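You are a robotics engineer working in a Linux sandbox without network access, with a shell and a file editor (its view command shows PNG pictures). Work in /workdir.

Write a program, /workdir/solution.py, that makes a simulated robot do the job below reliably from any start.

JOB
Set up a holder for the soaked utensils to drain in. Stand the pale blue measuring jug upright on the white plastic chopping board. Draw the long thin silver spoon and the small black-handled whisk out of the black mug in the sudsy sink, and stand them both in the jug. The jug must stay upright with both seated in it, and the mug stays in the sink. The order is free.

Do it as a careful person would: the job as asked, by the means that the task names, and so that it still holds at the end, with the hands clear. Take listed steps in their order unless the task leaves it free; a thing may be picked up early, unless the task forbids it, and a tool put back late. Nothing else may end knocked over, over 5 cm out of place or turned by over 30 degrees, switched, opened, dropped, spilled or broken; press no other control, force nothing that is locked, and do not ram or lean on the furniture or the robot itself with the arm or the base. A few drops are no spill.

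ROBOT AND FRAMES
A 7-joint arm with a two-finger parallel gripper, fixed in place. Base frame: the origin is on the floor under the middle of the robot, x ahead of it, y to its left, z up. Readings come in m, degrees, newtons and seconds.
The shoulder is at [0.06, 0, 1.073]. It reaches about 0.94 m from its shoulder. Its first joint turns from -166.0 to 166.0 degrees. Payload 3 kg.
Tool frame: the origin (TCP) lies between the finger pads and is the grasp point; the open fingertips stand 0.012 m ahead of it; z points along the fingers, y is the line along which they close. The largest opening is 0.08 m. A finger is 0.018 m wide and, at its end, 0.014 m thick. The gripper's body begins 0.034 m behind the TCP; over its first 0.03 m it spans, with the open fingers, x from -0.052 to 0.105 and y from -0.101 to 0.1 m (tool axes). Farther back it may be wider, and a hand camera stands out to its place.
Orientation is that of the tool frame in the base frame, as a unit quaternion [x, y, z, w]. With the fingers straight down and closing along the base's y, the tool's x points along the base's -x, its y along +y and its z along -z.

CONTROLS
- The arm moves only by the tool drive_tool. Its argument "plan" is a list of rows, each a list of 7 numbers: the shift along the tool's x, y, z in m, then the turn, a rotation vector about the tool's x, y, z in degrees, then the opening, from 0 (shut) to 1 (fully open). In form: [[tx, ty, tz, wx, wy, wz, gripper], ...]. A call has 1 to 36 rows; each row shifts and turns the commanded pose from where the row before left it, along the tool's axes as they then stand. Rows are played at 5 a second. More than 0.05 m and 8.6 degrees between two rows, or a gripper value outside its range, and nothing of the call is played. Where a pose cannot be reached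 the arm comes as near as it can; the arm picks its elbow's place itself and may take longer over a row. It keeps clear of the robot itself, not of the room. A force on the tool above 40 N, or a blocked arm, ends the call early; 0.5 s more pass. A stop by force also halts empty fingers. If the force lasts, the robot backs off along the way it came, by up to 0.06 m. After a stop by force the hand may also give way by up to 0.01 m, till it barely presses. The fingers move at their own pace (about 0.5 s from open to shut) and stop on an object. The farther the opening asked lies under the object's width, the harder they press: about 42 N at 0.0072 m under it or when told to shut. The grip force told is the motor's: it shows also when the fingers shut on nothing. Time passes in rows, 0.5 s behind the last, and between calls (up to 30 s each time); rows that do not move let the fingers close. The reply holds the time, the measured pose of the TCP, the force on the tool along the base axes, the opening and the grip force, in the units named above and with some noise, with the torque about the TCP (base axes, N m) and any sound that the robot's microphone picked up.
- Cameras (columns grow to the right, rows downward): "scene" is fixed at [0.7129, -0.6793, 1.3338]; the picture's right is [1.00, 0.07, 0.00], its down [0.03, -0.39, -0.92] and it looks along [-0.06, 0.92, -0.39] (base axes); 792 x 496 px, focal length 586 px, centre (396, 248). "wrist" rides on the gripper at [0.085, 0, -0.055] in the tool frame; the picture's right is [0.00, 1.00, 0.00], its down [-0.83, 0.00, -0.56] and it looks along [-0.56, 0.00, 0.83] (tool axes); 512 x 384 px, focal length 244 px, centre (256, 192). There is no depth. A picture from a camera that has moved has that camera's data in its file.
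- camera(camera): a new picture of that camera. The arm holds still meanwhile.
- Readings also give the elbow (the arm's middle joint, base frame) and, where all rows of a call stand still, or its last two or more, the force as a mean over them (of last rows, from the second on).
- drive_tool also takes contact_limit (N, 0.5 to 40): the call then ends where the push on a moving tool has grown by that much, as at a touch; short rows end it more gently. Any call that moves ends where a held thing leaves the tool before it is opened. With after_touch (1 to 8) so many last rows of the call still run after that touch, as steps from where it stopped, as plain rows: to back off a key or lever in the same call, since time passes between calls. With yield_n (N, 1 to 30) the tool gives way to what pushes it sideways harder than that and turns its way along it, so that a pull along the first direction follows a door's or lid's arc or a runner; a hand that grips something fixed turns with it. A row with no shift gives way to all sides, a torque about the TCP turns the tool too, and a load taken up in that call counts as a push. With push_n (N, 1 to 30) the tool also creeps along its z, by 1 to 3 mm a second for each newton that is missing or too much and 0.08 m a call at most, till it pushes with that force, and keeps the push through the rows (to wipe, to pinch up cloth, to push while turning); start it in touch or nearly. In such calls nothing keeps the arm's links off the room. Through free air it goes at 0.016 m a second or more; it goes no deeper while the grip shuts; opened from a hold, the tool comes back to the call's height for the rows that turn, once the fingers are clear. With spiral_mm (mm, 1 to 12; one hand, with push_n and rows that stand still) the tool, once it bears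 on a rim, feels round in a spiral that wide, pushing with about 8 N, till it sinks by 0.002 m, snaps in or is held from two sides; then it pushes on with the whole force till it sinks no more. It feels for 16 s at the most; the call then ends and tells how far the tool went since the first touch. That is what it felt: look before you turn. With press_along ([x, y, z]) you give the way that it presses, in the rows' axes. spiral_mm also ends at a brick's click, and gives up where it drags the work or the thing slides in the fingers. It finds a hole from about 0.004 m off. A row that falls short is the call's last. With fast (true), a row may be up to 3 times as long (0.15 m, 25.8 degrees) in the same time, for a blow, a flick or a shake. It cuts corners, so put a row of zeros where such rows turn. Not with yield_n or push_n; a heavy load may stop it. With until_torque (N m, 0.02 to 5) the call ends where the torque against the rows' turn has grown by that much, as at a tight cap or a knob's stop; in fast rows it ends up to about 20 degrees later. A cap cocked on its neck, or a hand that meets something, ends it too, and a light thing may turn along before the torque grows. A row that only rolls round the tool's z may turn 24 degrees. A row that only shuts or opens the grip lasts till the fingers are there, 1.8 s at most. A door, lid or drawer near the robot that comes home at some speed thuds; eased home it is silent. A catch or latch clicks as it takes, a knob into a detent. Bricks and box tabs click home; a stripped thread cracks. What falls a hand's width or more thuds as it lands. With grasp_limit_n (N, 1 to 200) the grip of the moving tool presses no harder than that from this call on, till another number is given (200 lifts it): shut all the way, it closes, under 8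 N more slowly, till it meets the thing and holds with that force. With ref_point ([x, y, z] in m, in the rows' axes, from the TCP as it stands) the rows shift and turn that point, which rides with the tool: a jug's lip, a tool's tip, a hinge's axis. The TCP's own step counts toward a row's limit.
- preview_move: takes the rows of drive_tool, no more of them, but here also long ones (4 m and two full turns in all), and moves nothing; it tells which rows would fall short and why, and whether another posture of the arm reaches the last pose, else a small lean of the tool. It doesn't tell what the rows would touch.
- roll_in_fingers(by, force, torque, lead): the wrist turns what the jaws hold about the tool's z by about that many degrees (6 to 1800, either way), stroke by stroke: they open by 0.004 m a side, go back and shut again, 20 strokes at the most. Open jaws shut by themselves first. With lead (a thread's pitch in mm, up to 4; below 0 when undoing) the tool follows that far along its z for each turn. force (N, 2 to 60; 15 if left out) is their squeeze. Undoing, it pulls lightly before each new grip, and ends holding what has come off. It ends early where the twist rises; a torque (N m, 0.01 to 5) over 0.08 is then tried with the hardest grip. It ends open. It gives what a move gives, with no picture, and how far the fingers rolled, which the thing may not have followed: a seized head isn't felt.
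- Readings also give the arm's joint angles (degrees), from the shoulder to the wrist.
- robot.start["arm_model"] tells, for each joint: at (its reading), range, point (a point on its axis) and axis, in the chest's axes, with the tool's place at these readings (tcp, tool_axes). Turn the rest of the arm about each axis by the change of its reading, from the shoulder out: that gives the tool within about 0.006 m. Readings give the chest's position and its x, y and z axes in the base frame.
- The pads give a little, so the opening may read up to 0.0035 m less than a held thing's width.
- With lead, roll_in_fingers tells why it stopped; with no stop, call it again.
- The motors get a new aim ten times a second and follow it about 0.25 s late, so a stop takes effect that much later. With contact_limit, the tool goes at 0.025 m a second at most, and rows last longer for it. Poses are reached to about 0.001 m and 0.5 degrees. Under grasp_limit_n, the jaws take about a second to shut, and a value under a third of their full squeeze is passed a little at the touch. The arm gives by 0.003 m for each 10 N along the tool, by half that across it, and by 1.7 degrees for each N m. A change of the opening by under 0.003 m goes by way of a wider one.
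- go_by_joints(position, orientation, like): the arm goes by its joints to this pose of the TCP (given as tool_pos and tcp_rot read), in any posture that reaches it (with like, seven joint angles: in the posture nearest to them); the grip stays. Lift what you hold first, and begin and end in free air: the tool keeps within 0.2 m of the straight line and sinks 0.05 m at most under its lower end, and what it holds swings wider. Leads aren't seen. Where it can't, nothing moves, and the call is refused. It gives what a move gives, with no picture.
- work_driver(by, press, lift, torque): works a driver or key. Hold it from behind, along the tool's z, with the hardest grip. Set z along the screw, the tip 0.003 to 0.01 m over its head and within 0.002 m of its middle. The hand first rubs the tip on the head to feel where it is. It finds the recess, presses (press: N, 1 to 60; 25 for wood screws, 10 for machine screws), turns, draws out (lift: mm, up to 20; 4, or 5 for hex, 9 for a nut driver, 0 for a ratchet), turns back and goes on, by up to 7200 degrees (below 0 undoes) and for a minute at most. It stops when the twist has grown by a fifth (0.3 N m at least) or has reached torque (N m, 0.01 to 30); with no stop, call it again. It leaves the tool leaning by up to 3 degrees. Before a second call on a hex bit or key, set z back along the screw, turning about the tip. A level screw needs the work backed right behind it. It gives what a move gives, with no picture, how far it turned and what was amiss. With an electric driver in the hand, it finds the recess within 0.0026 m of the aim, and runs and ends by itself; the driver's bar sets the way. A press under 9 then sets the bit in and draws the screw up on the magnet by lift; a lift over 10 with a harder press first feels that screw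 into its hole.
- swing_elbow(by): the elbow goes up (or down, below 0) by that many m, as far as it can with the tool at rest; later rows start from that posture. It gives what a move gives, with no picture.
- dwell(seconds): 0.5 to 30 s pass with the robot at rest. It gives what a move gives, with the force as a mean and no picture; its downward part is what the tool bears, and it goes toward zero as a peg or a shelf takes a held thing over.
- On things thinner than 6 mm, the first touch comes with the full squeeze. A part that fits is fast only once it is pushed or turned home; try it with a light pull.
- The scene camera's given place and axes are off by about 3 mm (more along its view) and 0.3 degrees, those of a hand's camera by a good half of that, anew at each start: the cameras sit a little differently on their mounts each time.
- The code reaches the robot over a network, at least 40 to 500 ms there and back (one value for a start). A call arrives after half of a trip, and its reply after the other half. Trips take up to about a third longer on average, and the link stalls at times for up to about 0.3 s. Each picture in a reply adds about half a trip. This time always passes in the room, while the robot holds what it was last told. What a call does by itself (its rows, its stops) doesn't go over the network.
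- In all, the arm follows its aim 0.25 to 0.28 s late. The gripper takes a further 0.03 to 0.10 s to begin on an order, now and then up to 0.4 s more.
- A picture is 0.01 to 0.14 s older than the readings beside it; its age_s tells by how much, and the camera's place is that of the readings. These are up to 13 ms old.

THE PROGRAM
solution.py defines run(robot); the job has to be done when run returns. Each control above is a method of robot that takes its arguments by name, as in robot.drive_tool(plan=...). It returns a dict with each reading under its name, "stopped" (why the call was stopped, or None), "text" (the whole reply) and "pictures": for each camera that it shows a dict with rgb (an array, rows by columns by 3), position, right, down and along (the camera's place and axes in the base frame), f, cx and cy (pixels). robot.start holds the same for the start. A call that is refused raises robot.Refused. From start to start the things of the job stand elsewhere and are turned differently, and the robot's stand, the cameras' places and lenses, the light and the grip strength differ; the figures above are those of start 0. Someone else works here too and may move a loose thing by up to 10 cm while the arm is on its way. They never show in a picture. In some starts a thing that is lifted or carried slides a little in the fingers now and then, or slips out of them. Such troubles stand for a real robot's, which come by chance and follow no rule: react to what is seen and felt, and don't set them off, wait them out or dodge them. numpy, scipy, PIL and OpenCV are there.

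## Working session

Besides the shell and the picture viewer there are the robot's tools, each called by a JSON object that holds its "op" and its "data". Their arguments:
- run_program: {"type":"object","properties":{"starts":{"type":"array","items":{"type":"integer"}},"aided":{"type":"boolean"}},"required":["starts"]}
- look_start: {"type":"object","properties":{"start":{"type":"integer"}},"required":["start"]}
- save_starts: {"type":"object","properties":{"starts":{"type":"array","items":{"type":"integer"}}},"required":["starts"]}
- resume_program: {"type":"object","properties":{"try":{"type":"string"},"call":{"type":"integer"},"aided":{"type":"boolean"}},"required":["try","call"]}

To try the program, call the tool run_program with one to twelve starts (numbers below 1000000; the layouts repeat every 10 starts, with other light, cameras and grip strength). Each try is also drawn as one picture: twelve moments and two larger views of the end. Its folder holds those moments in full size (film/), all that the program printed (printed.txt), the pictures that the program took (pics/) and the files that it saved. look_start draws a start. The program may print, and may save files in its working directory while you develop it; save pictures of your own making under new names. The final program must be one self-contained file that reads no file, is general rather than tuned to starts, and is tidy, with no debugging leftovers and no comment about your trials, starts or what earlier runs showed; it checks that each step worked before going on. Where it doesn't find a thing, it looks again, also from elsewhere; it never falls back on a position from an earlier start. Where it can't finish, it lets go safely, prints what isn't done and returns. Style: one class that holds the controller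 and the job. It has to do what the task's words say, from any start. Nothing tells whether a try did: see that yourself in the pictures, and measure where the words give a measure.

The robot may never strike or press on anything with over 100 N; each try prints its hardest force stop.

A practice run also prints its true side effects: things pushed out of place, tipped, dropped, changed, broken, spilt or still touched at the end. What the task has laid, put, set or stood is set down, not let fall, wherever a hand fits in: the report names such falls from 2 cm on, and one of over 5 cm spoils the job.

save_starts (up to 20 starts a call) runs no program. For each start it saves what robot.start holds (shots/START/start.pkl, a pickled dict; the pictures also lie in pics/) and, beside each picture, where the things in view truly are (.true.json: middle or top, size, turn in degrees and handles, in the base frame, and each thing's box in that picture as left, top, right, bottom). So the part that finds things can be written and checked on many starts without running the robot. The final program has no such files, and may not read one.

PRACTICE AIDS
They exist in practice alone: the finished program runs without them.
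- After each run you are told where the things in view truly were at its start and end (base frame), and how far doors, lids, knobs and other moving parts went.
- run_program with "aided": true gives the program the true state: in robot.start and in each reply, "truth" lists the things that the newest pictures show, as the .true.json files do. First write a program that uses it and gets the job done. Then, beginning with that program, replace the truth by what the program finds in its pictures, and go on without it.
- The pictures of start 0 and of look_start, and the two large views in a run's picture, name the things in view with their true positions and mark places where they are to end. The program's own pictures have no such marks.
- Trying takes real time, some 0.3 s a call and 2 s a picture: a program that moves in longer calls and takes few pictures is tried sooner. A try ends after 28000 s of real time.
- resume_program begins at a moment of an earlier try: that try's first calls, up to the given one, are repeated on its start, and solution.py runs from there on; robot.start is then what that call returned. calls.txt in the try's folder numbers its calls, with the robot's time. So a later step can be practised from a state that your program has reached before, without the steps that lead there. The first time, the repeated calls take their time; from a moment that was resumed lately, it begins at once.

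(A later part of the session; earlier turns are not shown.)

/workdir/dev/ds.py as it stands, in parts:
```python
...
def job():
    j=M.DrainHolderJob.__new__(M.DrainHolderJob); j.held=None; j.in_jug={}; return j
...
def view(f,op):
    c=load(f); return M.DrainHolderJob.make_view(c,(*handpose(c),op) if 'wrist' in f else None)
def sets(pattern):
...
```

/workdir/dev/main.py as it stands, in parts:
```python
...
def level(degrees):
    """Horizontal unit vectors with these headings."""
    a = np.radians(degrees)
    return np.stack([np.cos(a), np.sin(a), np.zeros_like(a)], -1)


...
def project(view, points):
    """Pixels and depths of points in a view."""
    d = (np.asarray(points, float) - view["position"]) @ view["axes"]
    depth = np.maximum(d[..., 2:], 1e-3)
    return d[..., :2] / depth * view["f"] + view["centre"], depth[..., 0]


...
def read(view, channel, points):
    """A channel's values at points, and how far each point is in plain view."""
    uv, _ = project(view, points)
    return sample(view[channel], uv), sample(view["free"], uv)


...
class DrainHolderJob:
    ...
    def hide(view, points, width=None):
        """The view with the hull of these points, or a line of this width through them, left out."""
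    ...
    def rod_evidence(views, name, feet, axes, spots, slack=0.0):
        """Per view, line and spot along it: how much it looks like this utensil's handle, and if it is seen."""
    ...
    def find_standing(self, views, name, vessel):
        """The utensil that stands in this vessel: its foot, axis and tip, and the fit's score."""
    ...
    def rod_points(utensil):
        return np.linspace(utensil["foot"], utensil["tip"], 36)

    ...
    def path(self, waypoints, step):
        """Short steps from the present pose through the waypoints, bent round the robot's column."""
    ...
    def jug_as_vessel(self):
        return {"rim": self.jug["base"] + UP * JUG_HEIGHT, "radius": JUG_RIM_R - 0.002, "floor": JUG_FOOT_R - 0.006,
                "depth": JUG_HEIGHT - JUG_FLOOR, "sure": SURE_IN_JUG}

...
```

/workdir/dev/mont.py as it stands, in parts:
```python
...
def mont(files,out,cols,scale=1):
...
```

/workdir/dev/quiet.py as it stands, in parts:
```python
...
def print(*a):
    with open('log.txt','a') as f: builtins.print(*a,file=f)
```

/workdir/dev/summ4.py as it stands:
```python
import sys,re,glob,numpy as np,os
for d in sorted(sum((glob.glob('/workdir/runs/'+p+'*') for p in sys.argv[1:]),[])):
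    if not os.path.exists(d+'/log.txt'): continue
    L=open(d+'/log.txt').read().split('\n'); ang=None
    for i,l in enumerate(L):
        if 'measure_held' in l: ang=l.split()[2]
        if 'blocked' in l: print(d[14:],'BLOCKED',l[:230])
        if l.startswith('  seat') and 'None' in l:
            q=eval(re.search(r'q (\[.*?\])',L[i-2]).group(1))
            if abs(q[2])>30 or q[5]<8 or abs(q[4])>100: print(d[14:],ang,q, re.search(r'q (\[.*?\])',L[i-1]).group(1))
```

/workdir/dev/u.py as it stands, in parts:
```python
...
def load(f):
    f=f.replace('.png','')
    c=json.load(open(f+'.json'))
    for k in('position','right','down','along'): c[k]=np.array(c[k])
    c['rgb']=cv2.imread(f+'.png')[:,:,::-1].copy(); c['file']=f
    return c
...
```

```bash
cd /workdir/runs/034_start104 && ls . pics | head -80 && grep -n -E "find_|grip|draw|seat|inspect|advance|RAISED|measure" log.txt | cut -c1-260
```

```text
.:
calls.txt
film
film.png
log.txt
pics
printed.txt
solution.py

pics:
000_scene.json
000_scene.png
000_wrist.json
000_wrist.png
005_wrist.json
005_wrist.png
007_wrist.json
007_wrist.png
010_wrist.json
010_wrist.png
012_wrist.json
012_wrist.png
015_wrist.json
015_wrist.png
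017_wrist.json
017_wrist.png
019_wrist.json
019_wrist.png
022_wrist.json
022_wrist.png
025_wrist.json
025_wrist.png
038_wrist.json
038_wrist.png
040_wrist.json
040_wrist.png
042_wrist.json
042_wrist.png
046_wrist.json
046_wrist.png
049_wrist.json
049_wrist.png
051_wrist.json
051_wrist.png
054_wrist.json
054_wrist.png
056_wrist.json
056_wrist.png
058_wrist.json
058_wrist.png
066_scene.json
066_scene.png
069_scene.json
069_scene.png
079_wrist.json
079_wrist.png
082_wrist.json
082_wrist.png
084_wrist.json
084_wrist.png
087_wrist.json
087_wrist.png
090_wrist.json
090_wrist.png
092_wrist.json
092_wrist.png
094_wrist.json
094_wrist.png
097_wrist.json
097_wrist.png
099_wrist.json
099_wrist.png
108_scene.json
108_scene.png
114_wrist.json
114_wrist.png
116_wrist.json
116_wrist.png
119_wrist.json
119_wrist.png
10:  find_jug -> {base=[0.325, 0.7445, 0.9055] handle=0 score=0.7098} [0.8s]
11:  find_board -> {top=[0.342, 0.55, 0.911] heading=3 score=0.9598} [1.4s]
12:  find_mug -> {rim=[0.709, 0.2025, 0.8504] score=0.5017} [0.3s]
15:  find_board -> {top=[0.342, 0.55, 0.911] heading=3 score=0.9498} [0.4s]
22:  find_jug -> {base=[0.3275, 0.7515, 0.9] handle=356 score=0.5929} [0.5s]
23:  find_jug -> {base=[0.3265, 0.751, 0.9] handle=356 score=0.6118} [0.2s]
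24:  inspect -> None [1.6s]
28:  find_jug -> {base=[0.327, 0.751, 0.9] handle=356 score=0.4616} [0.2s]
33:  find_jug -> {base=[0.327, 0.7515, 0.9] handle=356 score=0.4015} [0.2s]
37:  grip jug -> True [0.0s]
44:  advance -> True [5.0s]
48:  find_board -> {top=[0.344, 0.552, 0.911] heading=3 score=0.8684} [0.5s]
56:  find_jug -> {base=[0.3425, 0.5495, 0.911] handle=348 score=0.4573} [0.6s]
57:  find_jug -> {base=[0.342, 0.5485, 0.911] handle=348 score=0.4093} [0.2s]
58:  inspect -> None [1.6s]
63:  find_mug -> {rim=[0.706, 0.2008, 0.8578] score=0.8299} [0.0s]
70:  find_mug -> {rim=[0.7097, 0.2034, 0.8502] score=0.803} [0.1s]
71:  find_standing whisk -> {foot=[0.7057, 0.219, 0.752] axis=[0.0247, -0.454, 0.8906] tip=[0.7108, 0.126, 0.9346] score=0.9016} [0.4s]
72:  find_standing spoon -> {foot=[0.7152, 0.1912, 0.7507] axis=[0.3242, 0.0987, 0.9408] tip=[0.7969, 0.2161, 0.9877] score=0.7303} [0.6s]
73:  plan_draw whisk -> ([0.7101, 0.1387, 0.9096] z[0.26, 0.03, -0.96]y[0.82, 0.52, 0.24] 30) [0.7s]
77:  grip whisk -> True [0.0s]
80:  draw whisk -> None [0.8s]
82:  plan_seat -> ([0.3167, 0.5896, 1.0884] z[-0.17, 0.27, -0.95]y[-0.84, -0.54, -0.0] [0.336, 0.5596, 0.915]) [0.5s]
85:  find_jug -> {base=[0.34, 0.5465, 0.911] handle=0 score=0.6297} [0.2s]
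87:  measure_held -> 29.25 [0.1s]
88:  plan_seat -> ([0.3167, 0.5896, 1.0884] z[-0.16, 0.25, -0.95]y[-0.84, -0.54, -0.0] [0.336, 0.5596, 0.915]) [0.6s]
94:  seat -> None [1.9s]
95:  advance -> True [5.8s]
99:  find_board -> {top=[0.342, 0.55, 0.911] heading=3.5 score=0.922} [0.3s]
107:  find_jug -> {base=[0.3425, 0.5495, 0.911] handle=348 score=0.4394} [0.6s]
108:  find_jug -> {base=[0.3425, 0.5485, 0.911] handle=348 score=0.3916} [0.2s]
109:  find_standing whisk -> {foot=[0.3397, 0.5567, 0.914] axis=[-0.1608, 0.2335, 0.959] tip=[0.3067, 0.6045, 1.1106] score=0.9762} [0.4s]
110:  inspect -> None [1.7s]
115:  find_mug -> {rim=[0.7096, 0.202, 0.8493] score=0.928} [0.1s]
122:  find_mug -> {rim=[0.7106, 0.2027, 0.8478] score=0.8778} [0.1s]
123:  find_standing spoon -> {foot=[0.718, 0.1949, 0.7492] axis=[0.3125, 0.0826, 0.9463] tip=[0.7968, 0.2157, 0.9877] score=0.6907} [0.5s]
124:  plan_draw spoon -> ([0.7861, 0.2129, 0.9555] z[0.18, 0.06, -0.98]y[-0.28, 0.96, 0.01] 30) [0.5s]
129:  grip spoon -> True [0.0s]
132:  draw spoon -> None [0.6s]
134:  plan_seat -> ([0.3737, 0.5011, 1.1304] z[0.16, 0.55, -0.82]y[-0.88, 0.45, 0.13] [0.3555, 0.5293, 0.915]) [0.7s]
135:89 drive_tool 20  t 149.7 [0.7444, 0.2587, 1.198] F [-0.8, 0.5, 2.4] T [-0.12, -0.05, -0.06] o 0.0 17.2 q [16, 24, 6, 71, 0, 70, -3] stopped in row 4: the held thing left the tool; the commanded pose is now the measured one 
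136:  seat RAISED Setback('the spoon has slipped out of the fingers')
137:  advance RAISED Setback('the spoon has slipped out of the fingers')
143:  find_board -> {top=[0.344, 0.552, 0.911] heading=3 score=0.9265} [0.5s]
152:  find_jug -> {base=[0.3425, 0.5495, 0.911] handle=348 score=0.4361} [0.7s]
153:  find_jug -> {base=[0.3425, 0.549, 0.911] handle=348 score=0.3871} [0.2s]
154:  find_standing whisk -> {foot=[0.3392, 0.5597, 0.914] axis=[-0.1595, 0.2135, 0.9638] tip=[0.3065, 0.6035, 1.1116] score=0.9754} [0.4s]
155:  find_standing spoon -> {foot=[0.3598, 0.5824, 0.9108] axis=[-0.3256, -0.4202, 0.847] tip=[0.2778, 0.4765, 1.1242] score=0.1459} [0.6s]
162:  find_jug -> {base=[0.342, 0.5485, 0.911] handle=0 score=0.4398} [0.4s]
163:  find_jug -> {base=[0.342, 0.5485, 0.911] handle=0 score=0.4451} [0.1s]
164:  find_standing whisk -> {foot=[0.3412, 0.5574, 0.915] axis=[-0.1712, 0.2196, 0.9605] tip=[0.306, 0.6024, 1.1119] score=0.9406} [0.2s]
165:  find_standing spoon -> {foot=[0.3772, 0.5475, 0.9077] axis=[-0.5147, -0.0547, 0.8556] tip=[0.2475, 0.5338, 1.1234] score=0.157} [0.4s]
170:  find_jug -> {base=[0.342, 0.551, 0.911] handle=352 score=0.4563} [0.4s]
171:  find_jug -> {base=[0.342, 0.551, 0.911] handle=352 score=0.4567} [0.2s]
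172:  find_standing whisk -> {foot=[0.3291, 0.5723, 0.9115] axis=[-0.0941, 0.1325, 0.9867] tip=[0.3098, 0.5994, 1.1138] score=0.9648} [0.3s]
173:  find_standing spoon -> {foot=[0.3155, 0.577, 0.9188] axis=[0.3579, -0.3748, 0.8552] tip=[0.4057, 0.4826, 1.1344] score=0.2991} [0.4s]
174:  inspect -> None [5.3s]
175:  advance -> False [5.3s]
```

View /workdir/runs/034_start104/film.png

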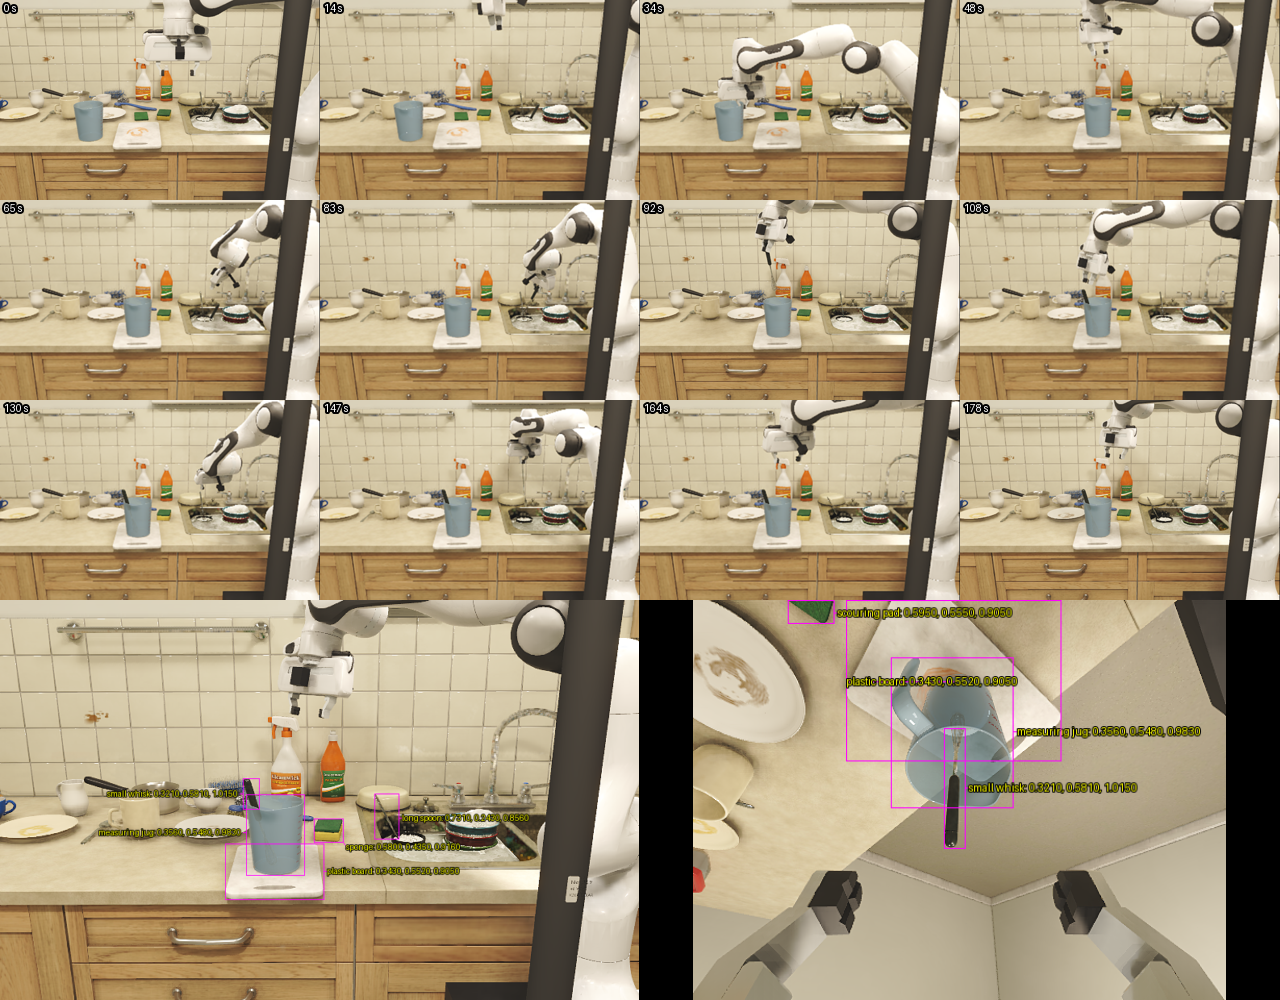

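```bash
cd /workdir && cat > dev/summ5.py <<'EOF'
import sys,glob,re
rows=[]
for pre in sys.argv[1:]:
    for d in sorted(glob.glob(f'/workdir/runs/{pre}_start*')):
        try: L=open(d+'/log.txt').read().split('\n')
        except: continue
        out=[]
        for l in L:
            m=re.search(r'find_standing (\w+) -> \{foot=\[([^\]]*)\].*score=([\d.]+)',l)
            if m:
                z=float(m[2].split(',')[2])
                if m[1]=='spoon': out.append(('J' if z>0.85 else 'm')+m[3][:5])
            elif 'slipped' in l and 'advance' in l: out.append('SLIP-'+re.search(r'the (\w+) has slipped',l)[1])
            elif l.startswith('  seat ->'): out.append('seat')
        print(d.split('/')[-1],' '.join(out))
EOF
python3 dev/summ5.py 009 011 028 033 034; ls runs | cut -d_ -f1 | uniq -c | tr '\n' ' '
```

```text
009_start10 m0.444 seat m0.450 seat J0.493
009_start11 m0.416 seat m0.452 seat J0.519
009_start12 m0.446 seat m0.433 seat J0.482
009_start13 m0.472 seat m0.517 seat J0.358
009_start14 m0.447 seat m0.386 seat J0.227 J0.231 J0.350
009_start15 SLIP-jug m0.416 seat m0.405 seat J0.206 J0.417
009_start16 m0.477 seat m0.511 seat J0.458
009_start17 m0.423 seat m0.450 seat J0.56
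009_start18 m0.471 seat m0.453 seat J0.340
009_start19 m0.419 SLIP-whisk m0.397 m0.438 m0.420 m0.414 m0.411
009_start2 m0.403 seat m0.386 seat J0.317
009_start6 m0.487 seat m0.502 seat J0.475
011_start19 m0.399 seat m0.417 seat J0.535
011_start40 m0.447 seat m0.431 seat J0.559
011_start41 m0.469 seat m0.480 seat J0.570
011_start42 m0.449 seat m0.419 seat J0.580
011_start43 m0.435 seat m0.458 seat J0.332
011_start44 m0.444 seat m0.447 seat J0.230 J0.197 J0.213 m0.116 J0.254 J0.195 J0.219 m0.115 J0.229 J0.206 J0.223 m0.113 J0.242 J0.2 J0.238 m0.110
011_start45 m0.446 seat m0.441 seat J0.560
011_start46 m0.498 seat m0.479 seat J0.439
011_start47 m0.414 seat m0.426 seat J0.476
011_start48 m0.457 seat m0.459 seat J0.324
011_start49 m0.455 seat m0.466 seat J0.556
011_start50 m0.437 seat m0.449 seat J0.378
028_start1019 m0.753 seat m0.763 seat J0.425
028_start1199 m0.658 seat m0.656 seat J0.311
028_start35 m0.730 seat m0.763 seat J0.285
028_start39 m0.746 seat m0.723 seat J0.541
028_start49 m0.756 seat m0.748 seat J0.476
028_start51 m0.746 seat m0.728 seat J0.762
028_start52 m0.661 seat m0.682 seat J0.629
028_start53 m0.619 seat m0.653 seat J0.506
028_start55 m0.710 seat m0.779 seat J0.581
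028_start56 m0.756 seat m0.739 seat J0.608
028_start57 m0.713 seat m0.736 seat J0.509
028_start58 m0.618 seat m0.678 seat J0.518
033_start60 m0.719 seat m0.752 seat J0.607
033_start61 m0.674 seat m0.691 seat J0.343
033_start62 m0.737 SLIP-whisk m0.751 seat m0.730 seat J0.701
033_start63 m0.665 seat m0.685 seat J0.324
033_start65 m0.652 seat m0.698 seat J0.325
033_start66 m0.725 seat m0.761 seat J0.555
033_start67 m0.679 seat m0.697 seat J0.474
033_start68 m0.730 seat m0.741 seat J0.469
033_start74 m0.633 seat m0.677 seat J0.397
033_start76 m0.704 seat m0.735 seat J0.542
033_start77 m0.782 seat m0.787 seat J0.496
033_start99 m0.756 seat m0.723 seat J0.754 J0.329
034_start100 m0.732 seat m0.710 seat J0.482
034_start101 m0.704 seat m0.664 seat J0.293
034_start102 m0.752 seat m0.733 seat J0.376
034_start103 m0.696 seat m0.661 seat J0.377
034_start104 m0.730 seat m0.690 SLIP-spoon J0.145 J0.157 J0.299
034_start105 m0.732 seat m0.747 seat J0.607
034_start106 m0.724 seat m0.742 seat J0.451
034_start107 m0.731 seat m0.792 seat J0.650
034_start108 m0.659 seat m0.675 seat J0.383
034_start109 m0.762 seat m0.782 seat J0.601
034_start111 m0.730 seat m0.728 seat J0.641
034_start118 m0.723 seat m0.779 seat J0.377
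      1 002       1 003       2 005       6 006       1 007       9 008      12 009       8 010      12 011       1 012       2 013       2 014       6 015       8 016       2 017       9 018       1 019       2 020       2 021       1 022       1 023       9 026       3 027      12 028       1 029       1 030       1 031       1 032      12 033      12 034 
```

```bash
cd /workdir && python3 dev/summ2.py 034; python3 dev/summ4.py 034; cat dev/mont.py; sed -n 130,150p runs/034_start104/log.txt | cut -c1-250; ls runs/034_start104/pics | tail -22 | grep png | tr '\n' ' '
```

```text
034_start100
!jug seems to have been moved') m29 dz=1c m56.75 dz=1c 
034_start101
m27.1 dz=-2c m35 dz=-0c 
034_start102
m30.75 dz=1c m60.5 dz=0c 
034_start103
m28.25 dz=-4c m34.75 dz=0c 
034_start104
m29.25 dz=-1c !spoon has slipped out of the finge 
034_start105
m30 dz=-2c m55 dz=1c 
034_start106
!jug seems to have been moved') m30 dz=-3c m40 dz=2c 
034_start107
m45 dz=-5c m76 dz=-0c 
034_start108
m35 dz=-1c m70 dz=4c 
034_start109
m28 dz=-4c m49.5 dz=0c 
034_start111
m30 dz=-3c m43.75 dz=15c 
034_start118
m45.5 dz=1c m78.5 dz=6c 
034_start101 35 [54, -18, -33, 132, 36, 71, -107] [52, -20, -34, 126, 33, 78, -104]
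034_start102 60.5 [-43, -8, 38, 129, 68, 94, -128] [-45, -8, 34, 124, 66, 101, -124]
034_start105 55 [-51, -14, 56, 129, 79, 67, -102] [-51, -19, 49, 126, 76, 75, -98]
034_start107 76 [-135, 85, 98, 135, -2, 51, -75] [-137, 84, 103, 129, 0, 58, -72]
034_start108 70 [-120, 84, 98, 133, -15, 34, -63] [-124, 84, 104, 131, -13, 41, -61]
034_start118 78.5 [60, -87, -84, 135, 3, 29, -79] [54, -86, -80, 133, 4, 36, -76]
import sys,cv2,numpy as np
def mont(files,out,cols,scale=1):
    ims=[cv2.imread(f) for f in files]
    h=max(i.shape[0] for i in ims); w=max(i.shape[1] for i in ims)
    rows=(len(ims)+cols-1)//cols
    M=np.zeros((rows*h,cols*w,3),np.uint8)
    for k,i in enumerate(ims):
        M[k//cols*h:k//cols*h+i.shape[0],k%cols*w:k%cols*w+i.shape[1]]=i
        cv2.putText(M,files[k][-28:],(k%cols*w+3,k//cols*h+14),0,0.45,(0,255,255),1)
    if scale!=1: M=cv2.resize(M,None,fx=scale,fy=scale,interpolation=cv2.INTER_AREA if scale<1 else cv2.INTER_CUBIC)
    cv2.imwrite(out,M)
if __name__=='__main__':
    mont(sys.argv[4:],sys.argv[1],int(sys.argv[2]),float(sys.argv[3]))
86 drive_tool 24 {'contact_limit': 8.0} t 146.0 [0.7861, 0.2137, 1.0696] F [0.1, -0.6, 0.4] T [0.02, -0.02, -0.02] o 0.0022 22.2 q [14, 32, 3, 75, -1, 61, 1]  
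87 drive_tool 4  t 147.4 [0.7852, 0.2139, 1.166] F [-0.4, 0.9, -0.3] T [-0.03, -0.01, 0.01] o 0.0022 22.2 q [14, 33, 3, 60, -2, 76, 0]  
  draw spoon -> None [0.6s]
88 camera scene
  plan_seat -> ([0.3737, 0.5011, 1.1304] z[0.16, 0.55, -0.82]y[-0.88, 0.45, 0.13] [0.3555, 0.5293, 0.915]) [0.7s]
89 drive_tool 20  t 149.7 [0.7444, 0.2587, 1.198] F [-0.8, 0.5, 2.4] T [-0.12, -0.05, -0.06] o 0.0 17.2 q [16, 24, 6, 71, 0, 70, -3] stopped in row 4: the held thing left the tool; the commanded pose is now the measured one 
  seat RAISED Setback('the spoon has slipped out of the fingers')
  advance RAISED Setback('the spoon has slipped out of the fingers')
90 drive_tool 2  t 150.7 [0.7452, 0.2569, 1.2475] F [-0.3, 0.1, 0.1] T [-0.02, 0.0, 0.01] o 0.0 17.2 q [16, 27, 6, 59, 0, 80, -2]  
91 go_by_joints 0  t 152.8 [0.4529, 0.1473, 1.3629] F [0.2, -0.5, -0.7] T [0.02, -0.03, 0.04] o 0.0 17.1 q [19, -19, 1, 95, 0, 103, 0]  
  hop -> True [0.0s]
92 drive_tool 13  t 155.9 [0.3308, 0.536, 1.2599] F [0.3, -0.6, 0.8] T [0.02, 0.01, 0.03] o 0.0797 0.0 q [45, 21, 25, 63, -8, 108, 5]  
93 camera wrist
  find_board -> {top=[0.344, 0.552, 0.911] heading=3 score=0.9265} [0.5s]
94 drive_tool 7  t 158.6 [0.3531, 0.455, 1.2401] F [0.0, -0.5, 0.0] T [-0.01, 0.03, 0.01] o 0.0797 0.0 q [33, -11, 19, 109, 14, 72, -46]  
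95 camera wrist
96 drive_tool 6  t 160.5 [0.2993, 0.465, 1.2381] F [0.1, -1.1, 0.1] T [0.02, -0.01, -0.03] o 0.0797 0.0 q [31, -18, 27, 115, 10, 67, -7]  
97 swing_elbow 0  t 161.4 [0.2993, 0.4651, 1.2381] F [-0.1, -0.2, 0.5] T [0.03, 0.01, 0.02] o 0.0797 0.0 q [31, -18, 27, 115, 10, 67, -7]  
98 camera wrist
99 drive_tool 6  t 163.3 [0.2617, 0.502, 1.2384] F [0.9, 0.1, 0.1] T [0.0, 0.0, 0.0] o 0.0797 0.1 q [27, -14, 39, 109, 1, 70, 35]  
100 swing_elbow 0  t 164.2 [0.2616, 0.502, 1.2384] F [1.2, 0.4, -0.1] T [-0.03, -0.02, 0.02] o 0.0797 0.0 q [27, -14, 39, 109, 1, 70, 35]  
097_wrist.png 099_wrist.png 108_scene.png 114_wrist.png 116_wrist.png 119_wrist.png 123_wrist.png 126_wrist.png 129_wrist.png 132_wrist.png 134_wrist.png 
```

```bash
cd /workdir && ls dev; cat dev/t16.py | head -60; cat runs/034_start101/pics/$(ls runs/034_start101/pics | grep json | tail -1); tail -12 runs/034_start101/calls.txt | cut -c1-200; tail -16 runs/034_start101/log.txt | cut -c1-220
```

```text
base.py
build.sh
clear.py
drop.py
ds.py
e1.py
e2.py
e3.py
e4.py
ed.py
edit1.py
ex1.py
ex2.py
exp.py
held.pkl
jugviews.pkl
m1.png
m2.png
m3.png
main.py
main_v1.py
main_v2.py
main_v3.py
main_v4.py
mont.py
piv.py
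quiet.py
sets.pkl
stop.py
summ.py
summ2.py
summ3.py
summ4.py
summ5.py
t1.py
t10.py
t11.py
t12.py
t13.py
t14.py
t15.py
t16.py
t17.py
t18.py
t2.py
t3.py
t4.py
t5.py
t6.py
t7.py
t8.py
t9.py
tail.py
trace.py
u.py
vis.py
vis2.py
# dataset for measure_held: (picture, background, pos, axes, prior, planned grasp angle, name)
from ds import *
import os
def items(patterns):
    out=[]
    for d in sorted(sum((glob.glob('/workdir/runs/'+p+'*') for p in patterns),[])):
        if not os.path.exists(d+'/log.txt'): continue
        try: ev=parse(d)
        except Exception: continue
        scenes=[]; 
        for e in ev:
            if e[0]=='pic':
                if 'scene' in e[1]: scenes.append(e[1])
                continue
            l=e[1]
            if l.startswith('  plan_draw') and 'RAISED' not in l: name=l.split()[1]; grasp=prior=float(l.split(') [')[0].split()[-1])
            if l.startswith('  plan_pick'): name=None
            if l.startswith('  plan_seat') and 'RAISED' not in l:
                v=[np.array(eval(x)) for x in re.findall(r'\[[-\d., e]+\]',l)[:4]]
            if l.startswith(('  seat','  inspect')): scenes=[]
            m=re.search(r' t [\d.]+ (\[.*?\])',l)
            if m: pos=np.array(eval(m.group(1)))
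            if l.startswith('  measure_held') and name:
                try: res=float(l.split('->')[1].split('[')[0].strip().strip('(').split()[0])
                except Exception: continue
                z=M.unit(v[1]); y=M.unit(v[2]-z*(z@v[2]))
                out.append(dict(pic=scenes[-1],bg=scenes[0],pos=pos,axes=np.stack([np.cross(y,z),y,z],1),prior=prior,grasp=grasp,name=name,res=res)); prior=res
    return out
if __name__=='__main__':
    I=items(['009','011','028','033']); pickle.dump(I,open('held.pkl','wb'))
    for i,it in enumerate(I):
        c=load(it['pic']); ray=M.unit(it['pos']-np.array(c['position']))
        if abs(it['res']-it['prior'])>3: print(i,it['pic'][14:],it['name'],it['grasp'],it['prior'],it['res'],'facing %.2f dist %.2f'%(abs(ray@it['axes'][:,1]),np.linalg.norm(it['pos']-np.array(c['position']))))
    print(len(I))
{"position": [0.2253, 0.2795, 1.271], "right": [-0.1639, 0.9865, -0.0002], "down": [0.6558, 0.1091, 0.747], "along": [0.7369, 0.1223, -0.6648], "f": 244.3, "cx": 256.0, "cy": 192.0, "age_s": 0.042}95 200.1 s drive_tool
96 201.2 s drive_tool
97 203.0 s drive_tool
98 204.2 s drive_tool
99 207.9 s drive_tool
100 208.2 s camera
101 211.1 s drive_tool
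102 211.3 s camera
103 213.6 s drive_tool
104 213.9 s camera
105 216.2 s drive_tool
106 216.5 s camera
98 drive_tool 2  t 204.2 [0.4509, 0.2347, 1.2498] F [0.2, 0.2, -1.2] T [0.02, -0.02, 0.03] o 0.0299 0.0 q [52, -21, -32, 118, 33, 85, -98]  
99 drive_tool 15  t 207.9 [0.4037, 0.3011, 1.2613] F [0.0, -0.2, -0.1] T [0.03, -0.01, 0.01] o 0.0801 0.2 q [41, -11, 0, 101, 0, 100, 0]  
100 camera wrist
  find_board -> {top=[0.416, 0.314, 0.911] heading=89 score=0.842} [0.4s]
101 drive_tool 8  t 211.1 [0.3882, 0.22, 1.2387] F [0.5, 0.3, -0.1] T [0.02, -0.02, -0.01] o 0.0801 0.1 q [45, -37, -12, 131, 2, 74, -38]  
102 camera wrist
103 drive_tool 7  t 213.6 [0.3442, 0.2477, 1.2388] F [0.6, 0.2, -0.3] T [0.01, -0.01, 0.03] o 0.0801 0.0 q [37, -42, 3, 136, 2, 72, -2]  
104 camera wrist
105 drive_tool 7  t 216.2 [0.3211, 0.2949, 1.2378] F [0.3, -0.2, 0.3] T [0.02, 0.02, -0.01] o 0.0801 0.0 q [28, -39, 18, 132, 3, 74, 34]  
106 camera wrist
  find_jug -> {base=[0.4145, 0.3095, 0.911] handle=96 score=0.5213} [0.4s]
  find_jug -> {base=[0.414, 0.3085, 0.911] handle=96 score=0.4923} [0.2s]
  find_standing whisk -> {foot=[0.417, 0.3177, 0.9145] axis=[-0.0628, 0.2719, 0.9603] tip=[0.4041, 0.3734, 1.1114] score=0.9835} [0.4s]
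  find_standing spoon -> {foot=[0.4146, 0.3115, 0.9099] axis=[-0.0127, -0.3632, 0.9316] tip=[0.4114, 0.22, 1.1446] score=0.2934} [0.6s]
  inspect -> None [2.3s]
  advance -> False [2.3s]
```

```bash
cd /workdir && cat dev/ds.py; python3 - <<'EOF'
import glob,sys
sys.path.insert(0,'dev')
from mont import mont
fs=[]
for d in ('034_start101','028_start35','034_start104'):
    fs+=sorted(glob.glob(f'runs/{d}/pics/*wrist.png'))[-3:]
mont(fs,'dev/m1.png',3,1)
EOF
```

```text
import re
from u import *
import main as M
def job():
    j=M.DrainHolderJob.__new__(M.DrainHolderJob); j.held=None; j.in_jug={}; return j
def parse(d):
    """events: ('pic',file,opening,cam) / ('line',text)"""
    fs=sorted(glob.glob(d+'/pics/*.png'))[2:]; k=0; ev=[]; op=0.08
    for l in open(d+'/log.txt'):
        m=re.search(r' o ([\d.]+) ',l)
        if m and 'drive' in l: op=float(m.group(1))
        if re.match(r'\d+ camera',l): ev.append(('pic',fs[k],op)); k+=1
        else: ev.append(('line',l))
    return ev
def view(f,op):
    c=load(f); return M.DrainHolderJob.make_view(c,(*handpose(c),op) if 'wrist' in f else None)
def sets(pattern):
    out=[]
    for d in sorted(glob.glob('/workdir/runs/'+pattern)):
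        ev=parse(d); pend=[]; seated=set(); last=None; indraw=False
        for e in ev:
            if e[0]=='pic':
                if 'wrist' in e[1]: pend.append(e[1:])
                continue
            l=e[1]
            if 'find_board' in l: pend=[]
            if 'find_jug' in l:
                if len(pend)>=2 and len(pend)<=3: out.append(dict(d=d,kind='jug',pics=pend,base=np.array(eval(re.search(r'base=(\[.*?\])',l).group(1))),has=set(seated)))
                pend=[]
            if 'find_mug' in l and len(pend)==4 and 'seat' not in l:
                rim=np.array(eval(re.search(r'rim=(\[.*?\])',l).group(1)))
                if load(pend[-1][0])['position'][2]<1.15: out.append(dict(d=d,kind='mug',pics=pend,rim=rim,has={'whisk','spoon'}-seated))
                pend=[]
            if 'draw' in l and '->' in l and 'plan' not in l: last=l.split()[1]; pend=[]
            if l.strip().startswith('seat') and '-> None' in l: seated.add(last); pend=[]
    return out
if __name__=='__main__':
    S=sets('009_*')+sets('011_*'); pickle.dump(S,open('sets.pkl','wb'))
    import collections; print(collections.Counter((s['kind'],len(s['pics']),tuple(sorted(s['has']))) for s in S))
```

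View /workdir/dev/m1.png

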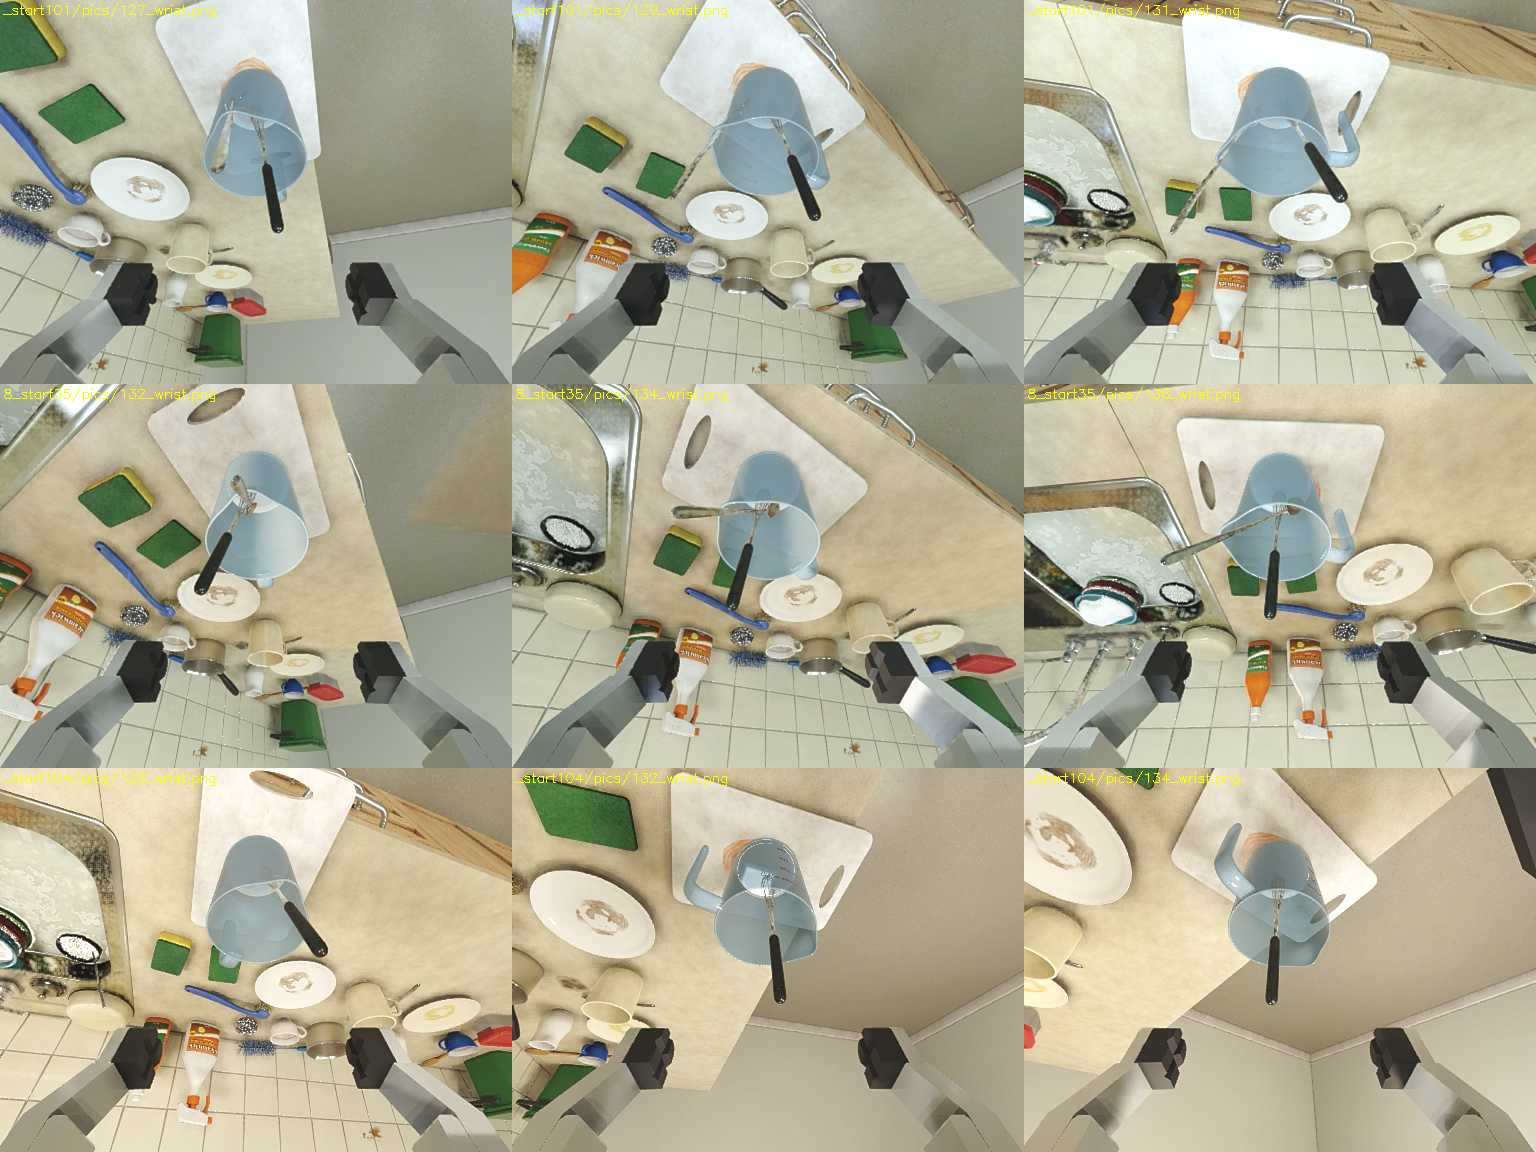

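```bash
cd /workdir/dev && cat u.py | head -30; cat > t19.py <<'EOF'
from ds import *
import os,collections
S=[]
for pre in ('009','011','028','033','034'):
    for d in sorted(glob.glob(f'/workdir/runs/{pre}_start*')):
        if not os.path.exists(d+'/log.txt'): continue
        try: S+=[s for s in sets(d.split('/')[-1]) if s['kind']=='jug']
        except Exception as e: print(d,e)
print(collections.Counter((len(s['pics']),tuple(sorted(s['has']))) for s in S))
pickle.dump(S,open('jugsets.pkl','wb'))
EOF
python3 t19.py
```

```text
import json,cv2,numpy as np,glob,pickle
def load(f):
    f=f.replace('.png','')
    c=json.load(open(f+'.json'))
    for k in('position','right','down','along'): c[k]=np.array(c[k])
    c['rgb']=cv2.imread(f+'.png')[:,:,::-1].copy(); c['file']=f
    return c
def proj(c,P):
    d=np.asarray(P,float)-c['position']; z=d@c['along']
    return np.stack([c['cx']+c['f']*(d@c['right'])/z,c['cy']+c['f']*(d@c['down'])/z],-1)
def ray(c,u,v):
    d=c['along']+c['right']*(u-c['cx'])/c['f']+c['down']*(v-c['cy'])/c['f']; return d/np.linalg.norm(d)
def tri(obs):
    A=np.zeros((3,3));b=np.zeros(3)
    for c,u,v in obs:
        d=ray(c,u,v);M=np.eye(3)-np.outer(d,d);A+=M;b+=M@c['position']
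    P=np.linalg.solve(A,b); return P,[np.round(proj(c,P)-(u,v),1) for c,u,v in obs]
def crop(c,x0,y0,w,h,s):
    return cv2.resize(c['rgb'][y0:y0+h,x0:x0+w,::-1],None,fx=s,fy=s,interpolation=cv2.INTER_CUBIC)
def circ(c,r,n=90):
    t=np.linspace(0,2*np.pi,n); return np.array(c)+r*np.stack([np.cos(t),np.sin(t),0*t],1)
def draw(c,curves,x0,y0,w,h,s,col=(0,0,255)):
    im=crop(c,x0,y0,w,h,s)
    for P in curves:
        for u,v in (proj(c,P)-(x0,y0)+0.0)*s: cv2.circle(im,(int(u),int(v)),1,col,-1)
    return im
def ortho(c,z,x0,x1,y0,y1,res):
    X,Y=np.meshgrid(np.arange(x0,x1,res),np.arange(y1,y0,-res))
    uv=(proj(c,np.stack([X,Y,0*X+z],-1))-0.5).astype(np.float32)
    return cv2.remap(c['rgb'][:,:,::-1].copy(),uv[...,0],uv[...,1],cv2.INTER_CUBIC)
Counter({(3, ()): 215, (3, ('spoon', 'whisk')): 61, (3, ('whisk',)): 60, (2, ()): 16, (2, ('spoon', 'whisk')): 13, (2, ('whisk',)): 2})
```

```bash
cd /workdir/dev && cat > t20.py <<'EOF'
import sys
from ds import *
from multiprocessing import Pool
S=pickle.load(open('jugsets.pkl','rb'))
S=[s for s in S if s['has']]+[s for s in S if not s['has']][::6]
def ev(s):
    j=job(); j.jug={'base':s['base']}; v=j.jug_as_vessel()
    views=[view(*p) for p in s['pics']]
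    w=j.find_standing(views,'whisk',v)
    if w['score']>0.5: views=[j.hide(x,j.rod_points(w)[10:],0.019) for x in views]
    u=j.find_standing(views,'spoon',v)
    return u['score'],u['foot'],u['axis'],w['score']
if __name__=='__main__':
    with Pool(2) as p: R=p.map(ev,S)
    pickle.dump((S,R),open(f'r20_{sys.argv[1]}.pkl','wb'))
    for n in (3,2):
        for pos in (True,False):
            x=sorted((round(r[0],2),s['d'][14:]) for s,r in zip(S,R) if len(s['pics'])==n and ('spoon' in s['has'])==pos)
            print(n,'pos' if pos else 'neg',len(x),'median',x[len(x)//2][0], x[:9] if pos else x[-7:])
    print('whisk pos min',sorted(round(r[3],2) for s,r in zip(S,R) if 'whisk' in s['has'])[:5],'neg max',sorted(round(r[3],2) for s,r in zip(S,R) if 'whisk' not in s['has'])[-5:])
EOF
export OMP_NUM_THREADS=1 OPENBLAS_NUM_THREADS=1; time python3 t20.py base
```

```text
3 pos 61 median 0.5 [(0.25, '009_start15'), (0.29, '028_start35'), (0.29, '034_start101'), (0.31, '028_start1199'), (0.32, '033_start63'), (0.33, '033_start65'), (0.34, '033_start61'), (0.38, '009_start14'), (0.38, '034_start102')]
3 neg 95 median 0.16 [(0.2, '028_start52'), (0.2, '034_start106'), (0.21, '033_start62'), (0.21, '033_start66'), (0.21, '034_start101'), (0.22, '028_start1019'), (0.23, '034_start109')]
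2 pos 13 median 0.34 [(0.21, '009_start14'), (0.32, '011_start44'), (0.33, '011_start44'), (0.33, '011_start44'), (0.33, '011_start48'), (0.33, '033_start99'), (0.34, '011_start44'), (0.52, '011_start44'), (0.53, '011_start44')]
2 neg 6 median 0.2 [(0.16, '034_start104'), (0.19, '009_start19'), (0.19, '009_start19'), (0.2, '009_start19'), (0.3, '034_start104'), (0.35, '011_start40')]
whisk pos min [0.37, 0.44, 0.55, 0.56, 0.61] neg max [0.13, 0.13, 0.14, 0.14, 0.24]
real	1m50.200s
user	3m11.532s
sys	0m9.603s
```

```bash
cd /workdir/dev && cat > t21.py <<'EOF'
from ds import *
S,R=pickle.load(open('r20_base.pkl','rb'))
ims=[]
for s,r in sorted(zip(S,R),key=lambda x:x[1][0]):
    pos='spoon' in s['has']
    if (pos and r[0]<0.36) or (not pos and r[0]>0.215):
        j=job(); j.jug={'base':s['base']}; v=j.jug_as_vessel()
        views=[view(*p) for p in s['pics']]
        vs=[j.hide(x, v['rim'] + M.level(np.arange(0, 361, 10.0)) * (v["radius"] + 0.002), 0.012) for x in views]
        spots=np.linspace(0.122,0.24,24)
        fit,free=j.rod_evidence(vs,'spoon',r[1][None],r[2][None],spots)
        print(s['d'][14:],pos,round(r[0],2),np.round(fit[:,0].mean(1),2),np.round(free[:,0].mean(1),2))
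        row=[]
        for p,x in zip(s['pics'],views):
            im=cv2.imread(p[0]); uv,_=M.project(x,r[1]+r[2]*np.array([[0.122],[0.252]]))
            im=cv2.resize(im,None,fx=1.3,fy=1.3,interpolation=cv2.INTER_CUBIC)
            for q in uv: cv2.circle(im,tuple(int(a*1.3) for a in q),3,(0,0,255),1)
            row.append(im[60:340,150:520])
        while len(row)<3: row.append(row[0]*0)
        row=np.hstack(row); cv2.putText(row,f"{s['d'][14:]} {pos} {r[0]:.2f}",(3,14),0,0.5,(0,0,255),1)
        if len(s['pics'])==3 and pos and len(ims)<6: ims.append(row)
cv2.imwrite('m1.png',np.vstack(ims))
EOF
python3 t21.py
```

```text
009_start14 True 0.21 [0.37 0.  ] [0.77 0.01]
028_start1019 False 0.22 [0.   0.47 0.04] [0.   0.81 0.2 ]
034_start109 False 0.23 [0.95 0.   0.  ] [1.   0.01 0.38]
009_start15 True 0.25 [0.01 0.14 0.51] [0.09 0.33 0.69]
028_start35 True 0.29 [0.   0.16 0.62] [0.   0.21 0.69]
034_start101 True 0.29 [0.12 0.14 0.3 ] [0.3  0.25 0.5 ]
034_start104 False 0.3 [0.   0.72] [0.06 1.  ]
028_start1199 True 0.31 [0.26 0.24 0.39] [0.87 0.85 0.84]
011_start44 True 0.32 [0.75 0.  ] [1. 0.]
033_start63 True 0.32 [0.   0.38 0.51] [0.   0.5  0.79]
033_start65 True 0.33 [0.03 0.26 0.52] [0.04 0.37 0.72]
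011_start48 True 0.33 [0.01 0.8 ] [0.02 1.  ]
033_start99 True 0.33 [0.05 0.53] [0.25 0.66]
011_start44 True 0.33 [0.83 0.  ] [1.   0.04]
011_start44 True 0.33 [0.87 0.  ] [0.97 0.09]
011_start44 True 0.34 [0.87 0.  ] [1.   0.05]
033_start61 True 0.34 [0.44 0.71 0.42] [0.84 0.82 0.71]
011_start40 False 0.35 [0.   0.96] [0. 1.]
```

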